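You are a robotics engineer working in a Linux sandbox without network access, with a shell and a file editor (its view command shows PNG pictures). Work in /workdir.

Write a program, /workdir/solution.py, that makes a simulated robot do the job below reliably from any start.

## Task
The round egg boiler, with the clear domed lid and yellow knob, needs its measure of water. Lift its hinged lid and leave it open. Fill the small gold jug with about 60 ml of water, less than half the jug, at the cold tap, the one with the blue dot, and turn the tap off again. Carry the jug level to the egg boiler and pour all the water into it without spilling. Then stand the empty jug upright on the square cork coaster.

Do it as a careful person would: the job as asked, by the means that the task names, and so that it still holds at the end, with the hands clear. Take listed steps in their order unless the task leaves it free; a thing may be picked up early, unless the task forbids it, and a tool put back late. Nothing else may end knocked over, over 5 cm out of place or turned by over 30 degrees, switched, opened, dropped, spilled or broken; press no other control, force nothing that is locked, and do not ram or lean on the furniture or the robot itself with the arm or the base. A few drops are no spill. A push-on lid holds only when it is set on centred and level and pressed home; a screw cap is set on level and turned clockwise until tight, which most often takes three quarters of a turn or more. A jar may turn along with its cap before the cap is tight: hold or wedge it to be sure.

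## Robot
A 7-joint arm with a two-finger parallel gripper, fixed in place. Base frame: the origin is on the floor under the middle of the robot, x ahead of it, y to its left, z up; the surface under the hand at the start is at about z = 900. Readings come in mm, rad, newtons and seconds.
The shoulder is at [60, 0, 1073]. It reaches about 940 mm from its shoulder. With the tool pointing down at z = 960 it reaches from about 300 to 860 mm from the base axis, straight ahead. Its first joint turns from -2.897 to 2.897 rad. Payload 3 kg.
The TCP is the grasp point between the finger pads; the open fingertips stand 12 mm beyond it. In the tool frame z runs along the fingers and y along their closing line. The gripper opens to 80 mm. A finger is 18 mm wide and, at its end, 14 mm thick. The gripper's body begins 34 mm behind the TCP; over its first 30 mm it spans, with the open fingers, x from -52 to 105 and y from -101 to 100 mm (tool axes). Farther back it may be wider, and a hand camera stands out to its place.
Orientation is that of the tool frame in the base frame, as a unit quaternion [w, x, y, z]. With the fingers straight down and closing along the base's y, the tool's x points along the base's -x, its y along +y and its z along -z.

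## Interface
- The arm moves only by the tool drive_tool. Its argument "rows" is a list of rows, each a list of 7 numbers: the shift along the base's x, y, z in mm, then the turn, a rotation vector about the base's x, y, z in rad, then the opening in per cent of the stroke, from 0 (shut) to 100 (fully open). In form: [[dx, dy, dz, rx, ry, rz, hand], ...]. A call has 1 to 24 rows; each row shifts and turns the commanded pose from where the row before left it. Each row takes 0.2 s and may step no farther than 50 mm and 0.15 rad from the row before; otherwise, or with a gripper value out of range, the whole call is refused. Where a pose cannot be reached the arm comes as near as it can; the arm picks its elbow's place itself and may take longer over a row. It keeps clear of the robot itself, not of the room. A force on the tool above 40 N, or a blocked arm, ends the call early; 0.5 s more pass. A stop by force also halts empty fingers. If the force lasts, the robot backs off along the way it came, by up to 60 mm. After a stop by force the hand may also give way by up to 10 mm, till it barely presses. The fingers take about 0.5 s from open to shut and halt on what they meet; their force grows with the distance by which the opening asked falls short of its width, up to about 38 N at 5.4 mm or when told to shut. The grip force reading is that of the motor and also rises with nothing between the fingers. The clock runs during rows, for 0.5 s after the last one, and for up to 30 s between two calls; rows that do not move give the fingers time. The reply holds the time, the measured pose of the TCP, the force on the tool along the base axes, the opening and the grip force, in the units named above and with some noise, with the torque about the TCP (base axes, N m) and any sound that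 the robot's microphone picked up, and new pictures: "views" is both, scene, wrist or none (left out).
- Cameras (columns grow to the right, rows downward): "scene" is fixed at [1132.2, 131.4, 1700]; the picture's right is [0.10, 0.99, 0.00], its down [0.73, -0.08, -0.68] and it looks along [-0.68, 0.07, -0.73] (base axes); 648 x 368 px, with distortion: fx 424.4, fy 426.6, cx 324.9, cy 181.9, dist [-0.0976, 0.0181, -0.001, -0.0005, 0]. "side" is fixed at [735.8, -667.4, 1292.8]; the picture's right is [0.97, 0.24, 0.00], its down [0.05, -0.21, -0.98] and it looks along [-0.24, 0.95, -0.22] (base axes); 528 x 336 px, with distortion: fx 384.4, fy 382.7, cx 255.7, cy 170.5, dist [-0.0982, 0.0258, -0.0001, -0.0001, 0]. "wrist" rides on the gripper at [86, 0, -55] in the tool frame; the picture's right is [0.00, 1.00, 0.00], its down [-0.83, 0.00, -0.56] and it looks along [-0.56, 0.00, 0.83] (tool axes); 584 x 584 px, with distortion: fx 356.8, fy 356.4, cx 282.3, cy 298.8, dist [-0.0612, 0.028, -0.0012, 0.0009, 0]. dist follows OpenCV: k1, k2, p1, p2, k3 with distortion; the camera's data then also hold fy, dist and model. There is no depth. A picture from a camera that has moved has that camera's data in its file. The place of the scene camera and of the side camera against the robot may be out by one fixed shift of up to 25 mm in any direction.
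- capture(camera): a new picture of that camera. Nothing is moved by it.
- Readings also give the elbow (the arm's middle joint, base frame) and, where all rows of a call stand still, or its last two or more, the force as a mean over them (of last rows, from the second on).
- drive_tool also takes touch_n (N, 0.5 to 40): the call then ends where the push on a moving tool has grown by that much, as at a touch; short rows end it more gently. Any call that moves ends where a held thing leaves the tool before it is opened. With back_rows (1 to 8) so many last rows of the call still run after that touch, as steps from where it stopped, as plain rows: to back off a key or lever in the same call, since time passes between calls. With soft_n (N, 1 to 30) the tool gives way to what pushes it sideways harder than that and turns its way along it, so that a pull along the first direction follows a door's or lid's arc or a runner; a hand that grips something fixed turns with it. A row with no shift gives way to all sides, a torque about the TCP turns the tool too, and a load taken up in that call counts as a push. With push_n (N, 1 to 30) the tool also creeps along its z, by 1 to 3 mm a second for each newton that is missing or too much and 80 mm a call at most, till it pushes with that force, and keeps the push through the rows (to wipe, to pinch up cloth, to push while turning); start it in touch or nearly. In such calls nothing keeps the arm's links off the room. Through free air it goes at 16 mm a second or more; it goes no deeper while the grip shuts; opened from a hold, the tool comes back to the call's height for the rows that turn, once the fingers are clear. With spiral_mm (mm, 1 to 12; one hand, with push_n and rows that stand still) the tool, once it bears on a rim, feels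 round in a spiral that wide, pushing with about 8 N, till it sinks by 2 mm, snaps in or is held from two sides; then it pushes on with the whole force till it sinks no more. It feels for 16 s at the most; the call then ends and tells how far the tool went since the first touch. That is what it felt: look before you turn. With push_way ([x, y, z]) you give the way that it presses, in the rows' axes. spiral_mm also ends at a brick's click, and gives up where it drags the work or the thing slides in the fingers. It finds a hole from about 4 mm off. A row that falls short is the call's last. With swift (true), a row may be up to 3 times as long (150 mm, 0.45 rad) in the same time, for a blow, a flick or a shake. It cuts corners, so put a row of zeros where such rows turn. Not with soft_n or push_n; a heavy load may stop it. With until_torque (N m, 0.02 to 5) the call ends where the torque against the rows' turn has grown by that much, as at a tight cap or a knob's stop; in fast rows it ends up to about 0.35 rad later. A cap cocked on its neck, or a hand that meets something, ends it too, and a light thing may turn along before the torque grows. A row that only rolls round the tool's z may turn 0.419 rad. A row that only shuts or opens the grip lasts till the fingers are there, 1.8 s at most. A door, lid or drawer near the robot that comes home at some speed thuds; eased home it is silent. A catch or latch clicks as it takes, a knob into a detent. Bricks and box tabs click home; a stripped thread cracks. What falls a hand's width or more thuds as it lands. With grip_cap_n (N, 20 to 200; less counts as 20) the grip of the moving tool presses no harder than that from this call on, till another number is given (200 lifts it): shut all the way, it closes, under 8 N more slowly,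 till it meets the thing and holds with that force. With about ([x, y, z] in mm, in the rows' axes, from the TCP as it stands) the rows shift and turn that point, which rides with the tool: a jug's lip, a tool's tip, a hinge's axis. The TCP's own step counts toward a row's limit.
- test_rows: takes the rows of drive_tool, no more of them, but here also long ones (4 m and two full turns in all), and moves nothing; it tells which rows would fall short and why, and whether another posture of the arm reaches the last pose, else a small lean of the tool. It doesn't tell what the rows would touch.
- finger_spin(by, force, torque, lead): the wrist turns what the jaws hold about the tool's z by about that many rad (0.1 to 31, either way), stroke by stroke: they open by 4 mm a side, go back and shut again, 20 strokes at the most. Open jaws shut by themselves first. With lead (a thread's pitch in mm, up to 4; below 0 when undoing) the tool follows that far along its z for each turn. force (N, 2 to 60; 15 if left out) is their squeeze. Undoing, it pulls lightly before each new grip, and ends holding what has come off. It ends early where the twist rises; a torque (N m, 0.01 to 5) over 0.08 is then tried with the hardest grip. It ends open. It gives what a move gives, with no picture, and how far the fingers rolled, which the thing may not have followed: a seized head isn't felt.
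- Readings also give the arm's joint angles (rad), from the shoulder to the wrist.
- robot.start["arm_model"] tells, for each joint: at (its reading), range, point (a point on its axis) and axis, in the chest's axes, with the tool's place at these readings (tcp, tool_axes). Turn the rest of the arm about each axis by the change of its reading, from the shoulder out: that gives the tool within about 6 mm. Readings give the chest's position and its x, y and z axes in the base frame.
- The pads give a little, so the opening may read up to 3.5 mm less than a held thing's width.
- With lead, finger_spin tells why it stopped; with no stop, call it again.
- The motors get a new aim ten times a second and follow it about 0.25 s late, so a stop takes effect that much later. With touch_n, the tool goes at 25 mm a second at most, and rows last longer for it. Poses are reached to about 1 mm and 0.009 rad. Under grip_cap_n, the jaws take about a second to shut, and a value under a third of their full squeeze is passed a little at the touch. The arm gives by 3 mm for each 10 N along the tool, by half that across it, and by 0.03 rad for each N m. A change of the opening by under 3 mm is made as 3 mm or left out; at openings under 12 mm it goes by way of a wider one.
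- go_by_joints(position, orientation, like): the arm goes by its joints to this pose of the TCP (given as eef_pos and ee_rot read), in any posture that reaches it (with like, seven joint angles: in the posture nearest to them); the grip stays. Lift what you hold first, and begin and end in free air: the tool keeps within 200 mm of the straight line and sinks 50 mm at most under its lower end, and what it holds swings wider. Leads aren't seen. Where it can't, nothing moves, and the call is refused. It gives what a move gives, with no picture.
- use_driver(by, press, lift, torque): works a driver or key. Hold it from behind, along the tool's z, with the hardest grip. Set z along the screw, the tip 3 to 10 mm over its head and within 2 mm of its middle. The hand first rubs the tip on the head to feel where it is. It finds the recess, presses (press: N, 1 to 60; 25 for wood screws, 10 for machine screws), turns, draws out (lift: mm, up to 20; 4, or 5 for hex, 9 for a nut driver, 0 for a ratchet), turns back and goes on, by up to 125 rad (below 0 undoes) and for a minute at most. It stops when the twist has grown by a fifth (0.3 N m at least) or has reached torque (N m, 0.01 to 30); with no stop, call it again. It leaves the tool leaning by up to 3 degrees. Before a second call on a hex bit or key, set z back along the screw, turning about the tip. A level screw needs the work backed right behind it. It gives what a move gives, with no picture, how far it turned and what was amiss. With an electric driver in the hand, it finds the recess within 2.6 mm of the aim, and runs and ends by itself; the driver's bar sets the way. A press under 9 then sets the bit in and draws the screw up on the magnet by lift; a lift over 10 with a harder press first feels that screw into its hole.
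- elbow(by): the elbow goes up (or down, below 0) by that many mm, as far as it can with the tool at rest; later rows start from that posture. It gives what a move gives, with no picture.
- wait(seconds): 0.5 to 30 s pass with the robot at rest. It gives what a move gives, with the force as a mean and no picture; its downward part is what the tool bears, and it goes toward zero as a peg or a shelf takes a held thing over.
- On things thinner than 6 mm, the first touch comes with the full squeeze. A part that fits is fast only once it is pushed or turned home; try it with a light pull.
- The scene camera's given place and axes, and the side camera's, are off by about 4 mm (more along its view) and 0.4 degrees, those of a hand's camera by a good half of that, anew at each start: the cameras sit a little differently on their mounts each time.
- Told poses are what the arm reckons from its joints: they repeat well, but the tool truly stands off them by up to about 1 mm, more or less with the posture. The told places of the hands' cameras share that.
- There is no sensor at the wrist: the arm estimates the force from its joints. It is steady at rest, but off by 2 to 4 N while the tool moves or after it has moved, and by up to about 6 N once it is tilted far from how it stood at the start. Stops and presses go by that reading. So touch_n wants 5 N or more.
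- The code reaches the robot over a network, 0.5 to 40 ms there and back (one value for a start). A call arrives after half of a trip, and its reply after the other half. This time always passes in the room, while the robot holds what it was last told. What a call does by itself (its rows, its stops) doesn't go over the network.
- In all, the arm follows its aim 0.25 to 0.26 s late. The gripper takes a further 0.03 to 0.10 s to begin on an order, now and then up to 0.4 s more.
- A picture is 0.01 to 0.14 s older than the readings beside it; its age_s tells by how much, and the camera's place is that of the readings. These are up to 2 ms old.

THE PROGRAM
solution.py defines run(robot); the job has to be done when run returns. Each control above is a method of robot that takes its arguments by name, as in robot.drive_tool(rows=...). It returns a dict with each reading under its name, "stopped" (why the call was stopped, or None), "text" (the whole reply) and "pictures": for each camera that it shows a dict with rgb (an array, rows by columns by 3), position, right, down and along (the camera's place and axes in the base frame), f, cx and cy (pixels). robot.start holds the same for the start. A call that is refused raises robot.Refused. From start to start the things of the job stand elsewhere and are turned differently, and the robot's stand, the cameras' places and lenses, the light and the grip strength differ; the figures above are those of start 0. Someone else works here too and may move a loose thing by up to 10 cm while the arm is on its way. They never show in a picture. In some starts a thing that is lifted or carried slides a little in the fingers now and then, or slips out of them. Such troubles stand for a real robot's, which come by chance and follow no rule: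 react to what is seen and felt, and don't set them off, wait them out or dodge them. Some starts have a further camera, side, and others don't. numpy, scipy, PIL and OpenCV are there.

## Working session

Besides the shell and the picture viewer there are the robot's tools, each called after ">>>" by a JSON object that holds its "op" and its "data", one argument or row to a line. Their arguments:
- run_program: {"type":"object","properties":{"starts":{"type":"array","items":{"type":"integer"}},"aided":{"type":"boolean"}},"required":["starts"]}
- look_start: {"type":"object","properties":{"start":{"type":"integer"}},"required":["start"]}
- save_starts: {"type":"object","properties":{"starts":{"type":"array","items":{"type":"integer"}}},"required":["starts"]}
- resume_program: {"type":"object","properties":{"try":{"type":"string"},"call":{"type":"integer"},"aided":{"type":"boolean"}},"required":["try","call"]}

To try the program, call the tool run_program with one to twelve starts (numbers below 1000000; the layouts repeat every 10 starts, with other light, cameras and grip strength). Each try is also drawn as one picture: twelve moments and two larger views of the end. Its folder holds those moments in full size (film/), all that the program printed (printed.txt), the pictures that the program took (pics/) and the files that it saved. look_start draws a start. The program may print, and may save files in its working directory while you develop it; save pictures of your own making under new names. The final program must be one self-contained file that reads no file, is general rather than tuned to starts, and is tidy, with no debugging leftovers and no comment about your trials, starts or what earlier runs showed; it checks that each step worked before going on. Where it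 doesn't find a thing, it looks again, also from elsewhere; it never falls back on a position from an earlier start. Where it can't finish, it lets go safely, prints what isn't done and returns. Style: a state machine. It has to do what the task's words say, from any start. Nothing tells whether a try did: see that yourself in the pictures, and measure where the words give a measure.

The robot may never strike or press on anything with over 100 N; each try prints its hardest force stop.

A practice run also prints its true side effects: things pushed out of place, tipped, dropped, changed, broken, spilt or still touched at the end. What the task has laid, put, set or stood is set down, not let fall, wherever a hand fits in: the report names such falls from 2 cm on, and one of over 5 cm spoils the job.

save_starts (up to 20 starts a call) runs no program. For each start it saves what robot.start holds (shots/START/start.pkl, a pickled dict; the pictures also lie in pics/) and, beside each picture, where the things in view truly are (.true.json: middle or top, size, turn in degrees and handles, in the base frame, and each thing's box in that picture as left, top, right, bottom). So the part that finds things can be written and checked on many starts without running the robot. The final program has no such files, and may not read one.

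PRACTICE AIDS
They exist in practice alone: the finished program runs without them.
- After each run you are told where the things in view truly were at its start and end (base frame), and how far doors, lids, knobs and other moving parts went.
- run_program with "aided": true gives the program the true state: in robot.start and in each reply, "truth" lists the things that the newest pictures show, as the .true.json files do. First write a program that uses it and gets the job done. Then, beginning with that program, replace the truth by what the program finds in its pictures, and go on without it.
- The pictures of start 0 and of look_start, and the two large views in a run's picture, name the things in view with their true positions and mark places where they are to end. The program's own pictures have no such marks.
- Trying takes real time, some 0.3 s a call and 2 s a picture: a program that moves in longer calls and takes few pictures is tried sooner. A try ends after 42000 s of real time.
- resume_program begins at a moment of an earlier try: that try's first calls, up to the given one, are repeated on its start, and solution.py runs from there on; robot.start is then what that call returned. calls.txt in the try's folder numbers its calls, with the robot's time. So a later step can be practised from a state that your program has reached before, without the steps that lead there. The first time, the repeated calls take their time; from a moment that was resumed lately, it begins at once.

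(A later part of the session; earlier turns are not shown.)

View /workdir/dev/m.png

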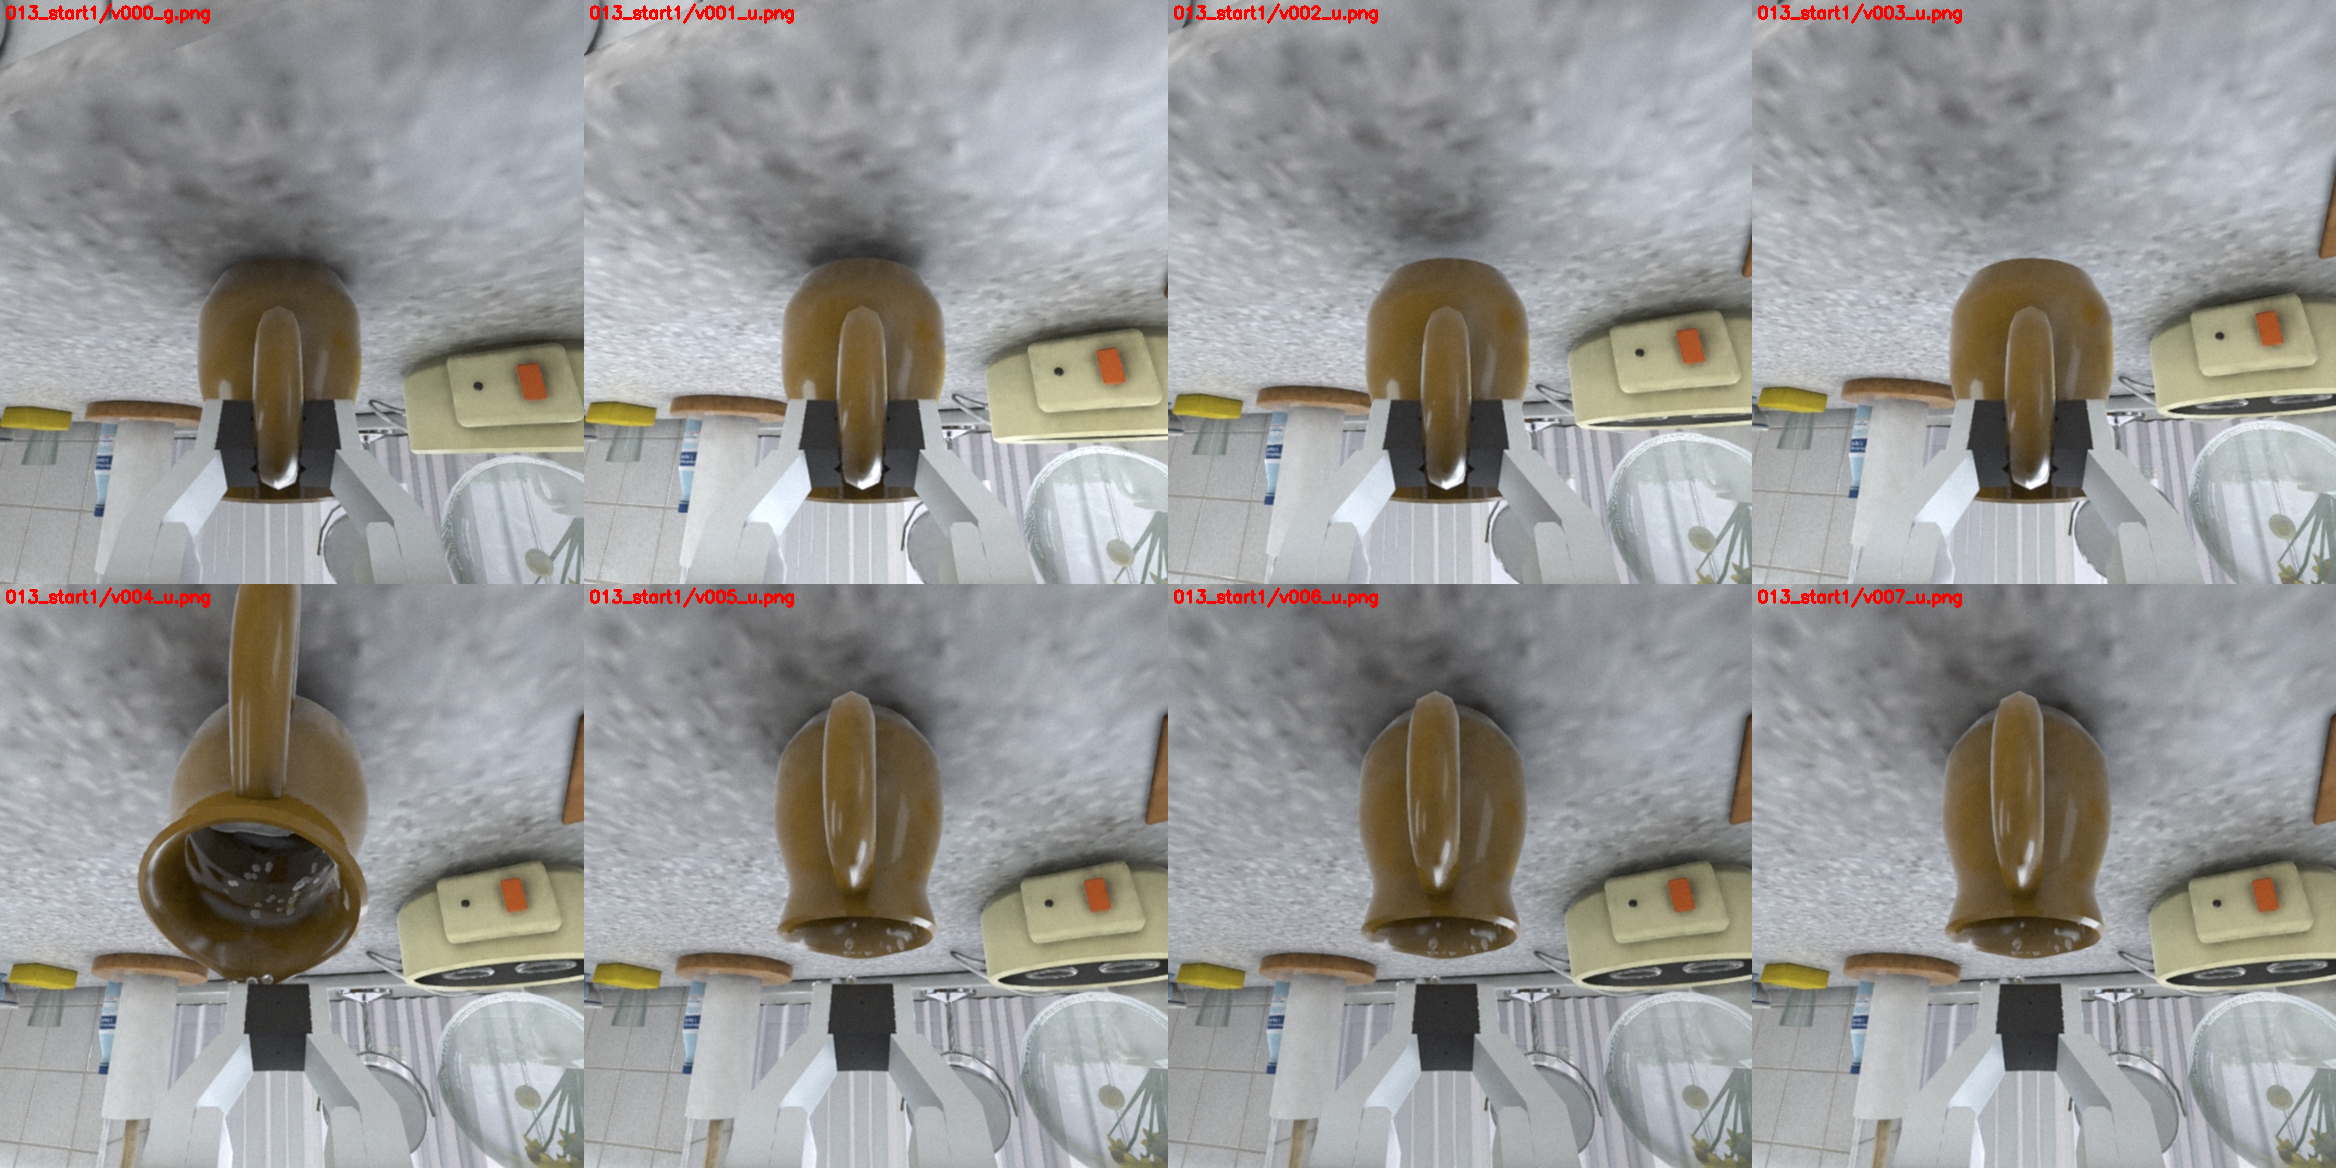

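```bash
cd /workdir; ls; ls src dev runs shots | head -150; wc -l src/*
```

```text
dev
pics
runs
shots
solution.py
src
start0
dev:
base.py
e1.py
e10.py
e2.py
e3.py
e4.py
e5.py
e6.py
e7.py
e8.py
e9.py
ex.py
geo.py
kin.py
lay.py
m.png
m2.png
m3.png
m_scene.png
m_side.png
m_wrist.png
mg.py
mont.py
t1.py
t2.py
t3.py
t4.py
t5.py
tp.py
tq.py
tq2.py
tr.py

runs:
002_start9
003_start4
004_start6
005_start1
006_start14
006_start4
007_start1
008_start11
009_start11
010_start1
011_start11
012_start1
013_start1

shots:
0
1
10
11
12
13
14
15
16
17
18
19
2
3
4
5
6
7
8
9

src:
a_geo.py
b_plan.py
c_arm.py
d_eyes_truth.py
e_job.py
z_dbg.py
  129 src/a_geo.py
  361 src/b_plan.py
   99 src/c_arm.py
   54 src/d_eyes_truth.py
  242 src/e_job.py
   37 src/z_dbg.py
  922 total
```

```bash
cd /workdir; cat src/a_geo.py src/b_plan.py
```

```text
"""Give the egg boiler its measure of water.

A state machine (class Job) runs the steps.  Things are found with the wrist camera,
motions are chosen by simulating the arm among the known obstacles, and the water is
weighed with the arm's force reading.  Lengths are mm, angles degrees unless noted.
Poses are 4 x 4 matrices in the base frame.
"""
from collections import Counter, namedtuple
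from itertools import product

import cv2
import numpy as np
from scipy.spatial.transform import Rotation

TOP = 900.0                       # height of the worktop
SHOULDER = np.array([60.0, 0.0])
MEASURE = 60.0                    # ml

# Jug frame: origin under its axis, x toward the spout.
SPOUT = (36.0, 0.0, 84.0)
JUG_PROFILE = [(0, 23), (6, 29), (16, 34), (28, 35.5), (42, 33.5), (56, 28), (68, 24.5),
               (77, 26), (84, 28.5)]                              # height, radius
JUG_HANDLE = [(-27, 73), (-42, 76), (-54, 73), (-63, 64), (-65, 53), (-59, 42), (-47, 33),
              (-34, 28)]                                          # x, z of its centre line

# Boiler frame: origin under its centre, x toward the hinge.
BOILER_RADIUS, BOILER_RIM = 85.0, 70.0
HINGE = (90.0, 0.0, 72.0)
KNOB = (-28.0, 0.0, 159.0)
SWITCH = (-97.0, 0.0, 32.0)

# Tap frame: origin under the cold tap's pillar, x toward the wall, y toward the hot tap.
HOT_TAP = (6.0, 190.0)
DOT_HEIGHT = 153.0
LEVER = (-75.0, 0.0, 149.0)
OUTLET = (-135.0, 0.0, 85.0)
BASIN = (-383.0, -88.0, -105.0, 270.0)                            # x from, to, y from, to
TRICKLE = 9.5                     # turn of the lever that gives a thin stream

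COASTER_SIDE, COASTER_HEIGHT = 90.0, 5.0


class Trouble(Exception):
    """A step did not go as it should."""


# ---------------------------------------------------------------------------- geometry

def shift(x=0.0, y=0.0, z=0.0):
    """Translation; like turn and tool, it takes arrays and then gives a stack of poses."""
    x, y, z = np.broadcast_arrays(x, y, z)
    pose = np.tile(np.eye(4), x.shape + (1, 1))
    pose[..., 0, 3], pose[..., 1, 3], pose[..., 2, 3] = x, y, z
    return pose


def turn(axis, degrees):
    angle = np.radians(degrees)
    i, j = {"x": (1, 2), "y": (2, 0), "z": (0, 1)}[axis]
    pose = np.tile(np.eye(4), np.shape(angle) + (1, 1))
    pose[..., i, i] = pose[..., j, j] = np.cos(angle)
    pose[..., j, i], pose[..., i, j] = np.sin(angle), -np.sin(angle)
    return pose


def tool(tilt, roll=0.0):
    """The tool pointing down, tilted toward x; unrolled, its camera is on the near side."""
    return turn("y", 180.0 - np.asarray(tilt)) @ turn("z", roll)


def standing(x, y, yaw, z=TOP):
    return shift(x, y, z) @ turn("z", yaw)


def turned_about(point, axis, degrees):
    return shift(*point) @ turn(axis, degrees) @ shift(*np.negative(point))


def place(pose, points):
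    """Points given in the frame of pose, as points of the base frame."""
    points = np.asarray(points, float)
    if points.ndim == 1:
        return pose[..., :3, :3] @ points + pose[..., :3, 3]
    return points @ np.swapaxes(pose[..., :3, :3], -1, -2) + pose[..., None, :3, 3]


def seen_from(pose, points):
    """Coordinates (x, y, z) of base points in the frame of pose."""
    return np.moveaxis((points - pose[:3, 3]) @ pose[:3, :3], -1, 0)


def heading(vector):
    return np.degrees(np.arctan2(vector[..., 1], vector[..., 0]))


def bearing(point):
    """Direction from the shoulder to a point."""
    return heading(np.asarray(point)[..., :2] - SHOULDER)


def yaw_of(pose):
    return heading(pose[..., :3, 0])


def wrap(degrees):
    return (degrees + 180.0) % 360.0 - 180.0


def apart(a, b):
    """Horizontal distance between two poses."""
    return float(np.linalg.norm(a[:2, 3] - b[:2, 3]))


def twist(start, end):
    """Rotation vector (rad, base axes) that turns one pose into the other."""
    change = end[..., :3, :3] @ np.swapaxes(start[..., :3, :3], -1, -2)
    return Rotation.from_matrix(change).as_rotvec()


def to_corner(a, b):
    """Signed distance to the region in which both a and b are negative."""
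    return np.hypot(np.maximum(a, 0), np.maximum(b, 0)) + np.minimum(np.maximum(a, b), 0)


def to_segment(points, a, b):
    along = np.clip((points - a) @ (b - a) / ((b - a) @ (b - a)), 0, 1)
    return np.linalg.norm(points - a - along[..., None] * (b - a), axis=-1)


# ---------------------------------------------------------------------------- planning

class World:
    """What is known of the things, and how far a point is from the nearest of them."""

    def __init__(self):
        self.taps = self.boiler = self.jug = self.coaster = None
        self.lid = 0.0
        self.lever = 0.0

    def clearance(self, points, lid=None, jug=True):
        height = points[..., 2] - TOP
        column = to_corner(np.linalg.norm(points[..., :2] - SHOULDER, axis=-1) - 140, height - 290)
        gaps = [column]
        if self.taps is None:
            gaps.append(height)
        else:
            gaps += self._sink_gaps(points, height)
        if self.boiler is not None:
            gaps += self._boiler_gaps(points, height, self.lid if lid is None else lid)
        if self.jug is not None and jug:
            x, y, _ = seen_from(self.jug, points)
            gaps.append(to_corner(np.hypot(x - np.clip(x, -35, 0), y) - 36, height - 86))
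        return np.minimum.reduce(gaps)

    def _sink_gaps(self, points, height):
        x, y, _ = seen_from(self.taps, points)
        inside = np.minimum.reduce([x - BASIN[0], BASIN[1] - x, y - BASIN[2], BASIN[3] - y])
        over_basin = np.where(height > 0, np.hypot(inside, height), np.minimum(inside, height + 155))
        gaps = [np.where(inside > 0, over_basin, height),
                to_corner(60 - x, height - 400),                  # what stands on the sill
                200 - x,                                          # the window
                to_corner(330 - y, height - 140)]                 # the draining board
        for tap, lever in ((self.taps, self.lever), (self.taps @ shift(*HOT_TAP), 0.0)):
            for frame, a, b, radius in ((tap, (0, 0, 0), (0, 0, 135), 22),
                                        (tap, (0, 0, 70), (-120, 0, 106), 14),
                                        (tap, (-120, 0, 106), (-134, 0, 97), 13),
                                        (tap @ turn("z", lever), (0, 0, 140), (-84, 0, 150), 8)):
                gaps.append(to_segment(points, place(frame, a), place(frame, b)) - radius)
        if self.boiler is not None:                               # stores along the wall
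            beyond = seen_from(self.taps, self.boiler[:3, 3])[1] - 200
            gaps.append(to_corner(to_corner(y - beyond, -130 - x), height - 330))
        return gaps

    def _boiler_gaps(self, points, height, lid):
        x, y, _ = seen_from(self.boiler, points)
        gaps = [to_corner(np.hypot(x, y) - BOILER_RADIUS, height - BOILER_RIM),
                to_corner(np.hypot(x + 72, y) - 38, height - 50)]
        cos, sin = np.cos(np.radians(lid)), np.sin(np.radians(lid))
        x, z = x - HINGE[0], height - HINGE[2]
        x, z = cos * x - sin * z + HINGE[0], sin * x + cos * z    # in the lid's own frame
        gaps.append(np.maximum(np.sqrt(x * x + y * y + z * z) - BOILER_RADIUS - 2, -z))
        gaps.append(np.sqrt((x - KNOB[0]) ** 2 + y * y + (z + HINGE[2] - KNOB[2]) ** 2) - 14)
        return gaps


class Kinematics:
    """The arm's model, for many postures at once."""

    def __init__(self, start):
        model = start["arm_model"]
        chest = np.array(start["chest position"], float)
        self.zero = np.array(model["at"])
        self.low, self.high = np.array(model["range"]).T
        self.low[3] = 0.47                                        # the arm is stretched here
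        self.points = np.array(model["point"]) + chest
        self.axes = np.array(model["axis"]) / np.linalg.norm(model["axis"], axis=1)[:, None]
        self.screws = np.zeros((7, 4, 4))
        for screw, axis, point in zip(self.screws, self.axes, self.points):
            screw[:3, :3] = np.cross(np.eye(3), axis)
            screw[:3, 3] = np.cross(point, axis)
        self.tcp = shift(*(np.array(model["tcp"]) + chest))
        self.tcp[:3, :3] = Rotation.from_matrix(np.array(model["tool_axes"]).T).as_matrix()

    def forward(self, joints):
        """Pose of the tool, and a point on each joint's axis with that axis."""
        pose = np.tile(np.eye(4), (len(joints), 1, 1))
        points, axes = [], []
        for i, screw in enumerate(self.screws):
            points.append(place(pose, self.points[i]))
            axes.append(pose[:, :3, :3] @ self.axes[i])
            angle = (joints[:, i] - self.zero[i])[:, None, None]
            pose = pose @ (np.eye(4) + np.sin(angle) * screw + (1 - np.cos(angle)) * (screw @ screw))
        return pose @ self.tcp, np.stack(points, 1), np.stack(axes, 1)

    def reach(self, joints, goals, rounds):
        """Least joint motion toward the goals, as the robot makes it; also the miss."""
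        for step in range(rounds + 1):
            pose, points, axes = self.forward(joints)
            error = np.hstack([(goals - pose)[:, :3, 3] / 300, twist(pose, goals)])
            if step == rounds:
                return joints, 300 * np.linalg.norm(error, axis=1), points
            levers = pose[:, None, :3, 3] - points
            columns = np.concatenate([np.cross(axes, levers) / 300, axes], 2)
            gram = np.swapaxes(columns, 1, 2) @ columns + 1e-3 * np.eye(6)
            change = (columns @ np.linalg.solve(gram, error[..., None]))[..., 0]
            change /= np.maximum(1, np.abs(change).max(1, keepdims=True) / 0.4)
            joints = np.clip(joints + change, self.low, self.high)

    def postures(self, goals, swing):
        """An elbow-up posture for each goal, with the elbow swung to a side."""
        joints = np.tile([swing, 0.3, -swing, 1.5, 0.0, 1.4, 0.0], (len(goals), 1))
        joints[:, 0] += np.radians(bearing(place(goals, (0, 0, -207))))
        between = np.swapaxes(self.forward(joints)[0][:, :3, :3], 1, 2) @ goals[:, :3, :3]
        roll = np.arctan2(between[:, 1, 0] - between[:, 0, 1], between[:, 0, 0] + between[:, 1, 1])
        middle = (self.low[6] + self.high[6]) / 2
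        joints[:, 6] = (roll - middle + np.pi) % (2 * np.pi) - np.pi + middle
        return self.reach(np.clip(joints, self.low, self.high), goals, 16)[0]


# A way to do something: tool poses, a cost, the choices behind it, the lid's angle at each
# pose where it moves, the jug's pose in the tool where it is held, the first posture.
Route = namedtuple("Route", "poses cost choice lid held joints", defaults=(0.0, None, None, None, None))


class Planner:
    """Ranks routes by clearance, by distance from the joints' ends and by joint travel."""

    HAND = np.array([(0, y, z, 33) for y in (-72, -36, 0, 36, 72) for z in (-66, -98)]
                    + [(-32, 0, -54, 28), (50, 0, -75, 20), (84, 0, -57, 27),
                       (0, 0, -145, 52), (0, 0, -207, 62), (0, 0, -255, 55)], float)
    FINGERS = np.array([(0, y, -8, 20) for y in (-40, 0, 40)], float)
    JUG = np.array([(0, 0, 43, 36), (4, 0, 66, 28)], float)
    FOREARM = np.array([(0.3, 75), (0.55, 75), (0.8, 85), (1.0, 85)])   # share of its length, radius

    def __init__(self, start, world):
        self.model = Kinematics(start)
        self.world = world

    def rank(self, routes, joints=None, near=None, jug=True):
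        """The workable routes, best first.

        They begin in the posture joints, else in one that is picked here and is, if possible,
        close to near.  Without jug, the standing jug does not count as an obstacle.
        """
        if not routes:
            return []
        poses = np.array([route.poses for route in routes])
        gaps = self._tool_gaps(routes, poses, jug)
        costs = np.array([route.cost for route in routes]) + 3 * self._crowding(gaps)
        span = np.linalg.norm(place(poses, (0, 0, -207)) - self.model.points[0], axis=-1)
        alive = np.flatnonzero((gaps.min(1) > 4) & (span.max(1) < 805))
        if not len(alive):
            return []
        if joints is None:
            first = np.vstack([self.model.postures(poses[alive, 0], swing) for swing in (-0.8, 0, 0.8)])
            alive = np.tile(alive, 3)
        else:
            first = np.tile(joints, (len(alive), 1))
        costs = costs[alive] + self._tracking_cost(first, poses[alive], jug)
        if near is not None:
            costs += 0.15 * np.linalg.norm(first - near, axis=1)
        best = {}
        for i in np.argsort(costs):
            if np.isfinite(costs[i]) and alive[i] not in best:
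                best[alive[i]] = routes[alive[i]]._replace(cost=costs[i], joints=first[i])
        return list(best.values())

    def transit(self, start, goal):
        """Postures that lead the empty hand from one posture to another through free air."""
        ways = []
        for out, back in product(self._escapes(start), self._escapes(goal)):
            stops = np.array([start] + out + back[::-1] + [goal])
            joints = np.vstack([np.linspace(a, b, 16) for a, b in zip(stops, stops[1:])])
            pose, points, _ = self.model.forward(joints)
            gaps = np.minimum(self._gaps(pose, np.vstack([self.HAND, self.FINGERS])),
                              self._forearm_gaps(points))
            if gaps.min() > min(35, gaps[0] - 2, gaps[-1] - 2):
                ways.append((np.abs(np.diff(stops, axis=0)).max(1).sum() + 0.3 * len(stops), stops))
        if not ways:
            raise Trouble("no free way for the arm")
        return min(ways, key=lambda way: way[0])[1]

    def _escapes(self, joints):
        wrist = self.model.forward(joints[None])[1][0, 4]
        raised = joints - [0, 0.35, 0, 0, 0, 0, 0]
        ready = np.array([np.radians(bearing(wrist)), -0.35, 0, 1.65, 0, 1.7, joints[6]])
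        return [[], [raised], [ready], [raised, ready]]

    def _gaps(self, frames, spheres, **state):
        return (self.world.clearance(place(frames, spheres[:, :3]), **state) - spheres[:, 3]).min(-1)

    def _tool_gaps(self, routes, poses, jug):
        lid = None if routes[0].lid is None else np.array([route.lid for route in routes])[..., None]
        gaps = self._gaps(poses, self.HAND, lid=lid, jug=jug)
        if routes[0].held is not None:
            held = np.array([route.held for route in routes])[:, None]
            gaps = np.minimum(gaps, self._gaps(poses @ held, self.JUG, jug=False))
        return gaps

    def _forearm_gaps(self, points, jug=True):
        elbow, wrist = points[:, None, 3], points[:, None, 4]
        centres = elbow + (wrist - elbow) * self.FOREARM[:, :1]
        return (self.world.clearance(centres, jug=jug) - self.FOREARM[:, 1]).min(-1)

    @staticmethod
    def _crowding(gaps):
        tight = np.clip(1 - gaps / 35, 0, 1) ** 2
        return tight.max(-1) + tight.mean(-1)

    def _tracking_cost(self, joints, poses, jug):
        worst_miss, travel, margins, gaps = 0.0, 0.0, [], []
        for goals in np.swapaxes(poses, 0, 1):
            moved, miss, points = self.model.reach(joints, goals, 3)
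            travel = travel + np.linalg.norm(moved - joints, axis=1)
            joints, worst_miss = moved, np.maximum(worst_miss, miss)
            margins.append(np.minimum(joints - self.model.low, self.model.high - joints).min(1))
            gaps.append(self._forearm_gaps(points, jug))
        margin, gaps = np.min(margins, 0), np.transpose(gaps)
        cost = 0.15 * travel + 4 * np.clip(1 - margin / 0.5, 0, 1) ** 2 + 2 * self._crowding(gaps)
        return np.where((worst_miss < 3) & (margin > 0.1) & (gaps.min(1) > 0), cost, np.inf)


# ---------------------------------------------------------------------------- routes

APPROACH = shift(z=-np.array([85.0, 55.0, 28.0, 0.0]))

# The tool's pose in the jug's frame, the opening to come with (%), the width when held.
Grip = namedtuple("Grip", "pose opening width")
HANDLE_GRIPS = [Grip(shift(x, 0, z) @ tool(tilt, roll), 50, (7, 17))
                for (x, z, tilt), roll in product([(-47, 72, 15), (-50, 71, 32), (-52, 70, 45)], (0, 180))]
NECK_GRIPS = [Grip(shift(z=70) @ turn("z", side) @ tool(tilt), 100, (42, 64))
              for side, tilt in product((-30, 0, 30, 150, 180, 210), (0, 25, 45))]


def knob_routes(world):
    """Lift the lid by its knob, as far as the arm can follow it."""
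    share = np.r_[np.zeros(len(APPROACH) - 1), np.linspace(0, 1, 13), 1]
    back = np.concatenate([APPROACH, shift(z=np.r_[np.zeros(12), -60])])
    routes = []
    for end, first, last, lean, roll in product((92, 55, 45, 36), range(-30, 31, 15), range(-72, 37, 12),
                                                (0, -14, 14), (0, 180)):
        if abs(last + end) <= 75:
            lid = share * end
            knob = place(turned_about(HINGE, "y", lid), np.add(KNOB, (0, 0, 2)))
            aim = tool(first + share * (last - first)) @ turn("x", lean) @ turn("z", roll)
            cost = (0 if end > 90 else 2 + (55 - end) / 15) + abs(last + end - first) / 100 + abs(lean) / 14
            routes.append(Route(world.boiler @ shift(*knob.T) @ aim @ back, cost, end, lid))
    return routes


def push_routes(world):
    """Reach under the half open lid with shut fingers and push its rim up and back."""
    share = np.r_[0, 0, np.linspace(0, 1, 9), 1]
    lid = (world.lid - 7) * (1 - share) + 90 * share
    back = shift(z=np.r_[-70, -35, np.zeros(9), -70])
    routes = []
    for side, first, last, roll in product(range(-60, 61, 15), (80, 70, 60), (60, 45, 30), (0, 180)):
        if first + world.lid >= 110:
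            rim = place(turned_about(HINGE, "y", lid), (-BOILER_RADIUS, 0, HINGE[2]))
            aim = turn("z", side) @ tool(first + share * (last - first)) @ shift(9, 0, 3) @ turn("z", roll)
            cost = (side / 45) ** 2 + (last - 30) / 60
            routes.append(Route(world.boiler @ shift(*rim.T) @ aim @ back, cost, None, np.maximum(lid, world.lid)))
    return routes


def lever_pose(world, angle, aim):
    return world.taps @ turn("z", angle) @ shift(*LEVER) @ aim


def lever_routes(world):
    """Take the cold tap's lever and turn it a little either way."""
    routes = []
    for tilt, lean in product((10, 25, 38), range(-45, 46, 15)):
        aim = turn("x", lean) @ tool(tilt)
        sweep = lever_pose(world, np.array([-4.0, TRICKLE + 6]), aim)
        poses = np.concatenate([lever_pose(world, world.lever, aim) @ APPROACH, sweep])
        routes.append(Route(poses, (38 - tilt) / 60 + abs(lean) / 45, aim))
    return routes


def look_routes(mount, target, slant, distance, side=0.0):
    """Put the camera at a distance from the target, looking about slant off the vertical."""
    routes = []
    for more, aside, high in product((0, 10, 20), range(-60, 61, 30), (5, 20)):
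        ray = shift(*target) @ turn("z", bearing(target) + side + aside) @ turn("y", -slant - more)
        camera = ray @ shift(z=distance) @ tool(high) @ turn("z", 90)
        routes.append(Route([camera @ np.linalg.inv(mount)], more / 10 + abs(aside) / 60))
    return routes


def fill_ends(world):
    """Jug poses down into the basin beside the stream and on to under it."""
    under = world.taps @ shift(OUTLET[0] - 5, 0, OUTLET[2] - SPOUT[2] - 28)
    steps = shift([-65, -65, 0], 0, [70, 0, 0])
    return [Route(under @ turn("z", yaw) @ steps, abs(yaw) / 120) for yaw in range(-60, 61, 15)]


def pour_ends(world):
    """Jug poses that tip it with its lip low over the boiler: over the spout, if there is room."""
    pitch = np.array([0, 25, 50, 70, 88, 106, 124.0])
    toward = bearing(world.boiler[:3, 3]) + 180
    centre = shift(*world.boiler[:3, 3])
    spots = [centre @ turn("z", way) @ shift(off) @ turn("z", -way)
             for way, off in ((0, 0), (toward, 30), (yaw_of(world.boiler) + 180, 30))]
    ends = []
    for side, lift, run_in in product((0, -45, 45, -90, 90), (22, 50), (0, 70)):
        lip = np.array([JUG_PROFILE[-1][1] if side else SPOUT[0], 0, SPOUT[2]])
        front = np.array([(radius, 0, height) for height, radius in JUG_PROFILE]) - lip
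        hang = np.maximum(-place(turn("y", pitch), front)[..., 2].min(1), 0)
        tipping = shift(-8, 0, BOILER_RIM + lift + hang) @ turn("y", pitch) @ shift(*-lip) @ turn("z", side)
        slide = turn("z", toward) @ shift(run_in * np.clip(1 - pitch / 50, 0, 1)) @ turn("z", -toward)
        for spot, yaw in product(spots, range(0, 360, 15)):
            cost = apart(spot, centre) / 40 + abs(side) / 45 + lift / 30 + run_in / 200
            ends.append(Route(spot @ slide @ turn("z", yaw) @ tipping, cost, (side, lift, run_in)))
    return ends


def stand_ends(point, cost=0.0, preference=0.0):
    """Jug poses down onto a point; the preference is for the handle toward the robot."""
    return [Route(standing(*point[:2], bearing(point) + yaw, point[2] + np.array([35.0, 15.0, 0.0])),
                  cost + preference * (yaw / 90) ** 2) for yaw in range(-180, 180, 30)]


def parking_ends(world):
    """Jug poses down onto free places along the front of the worktop, beside the sink."""
    ends = []
    for x, y in product((-410, -360, -310), range(-200, -601, -50)):
        spot = world.taps @ shift(x, y)
        behind = seen_from(world.boiler, spot[:3, 3])[0] > 40     # where the cord lies
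        room = apart(spot, world.boiler)
        reach = np.linalg.norm(spot[:2, 3] - SHOULDER)
        if apart(spot, world.coaster) > 110 and room > (280 if behind else 170) and 350 < reach < 820:
            cost = -y / 500 + max(0, 260 - room) / 60 + abs(reach - 560) / 200
            ends += stand_ends(spot[:3, 3], cost, 0.6)
    return ends


def carry_legs(start, end):
    """Level ways for the jug from one pose to another, with their costs."""
    share = np.linspace(0, 1, 10)
    points = np.array([start[:2, 3], end[:2, 3]])
    (near, far), (first, last) = np.linalg.norm(points - SHOULDER, axis=1), bearing(points)
    angle = np.radians(first + share * wrap(last - first))
    short = wrap(yaw_of(end) - yaw_of(start))
    for height, bow, spin in product((35, 95, 160, 290), (0, 90, 180), (short, short - np.copysign(360, short))):
        radius = near + share * (far - near) - bow * np.sin(np.pi * share)
        across = standing(SHOULDER[0] + radius * np.cos(angle), SHOULDER[1] + radius * np.sin(angle),
                          yaw_of(start) + share * spin, TOP + height)
        yield np.concatenate([[start], across]), height / 120 + bow / 180


def carry_routes(planner, grips, start, ends, joints=None, near=None):
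    """Ranked routes that take the jug from start through one of the ends.

    With joints the jug is held already; without, the routes begin with the approach to it.
    """
    routes = []
    for grip in grips:
        held = np.linalg.inv(grip.pose)
        approach = start @ grip.pose @ APPROACH if joints is None else np.zeros((0, 4, 4))
        if joints is None and not planner.rank([Route(approach)], jug=False):
            continue
        goals = [Route(end.poses @ grip.pose, end.cost, end, held=held) for end in ends]
        for end in [goal.choice for goal in planner.rank(goals, jug=False)[:12]]:
            for leg, cost in carry_legs(start, end.poses[0]):
                poses = np.concatenate([approach, leg @ grip.pose, end.poses @ grip.pose])
                routes.append(Route(poses, end.cost + cost, (grip, leg, end.poses, end.choice), held=held))
    return planner.rank(routes, joints, near, jug=False)
```

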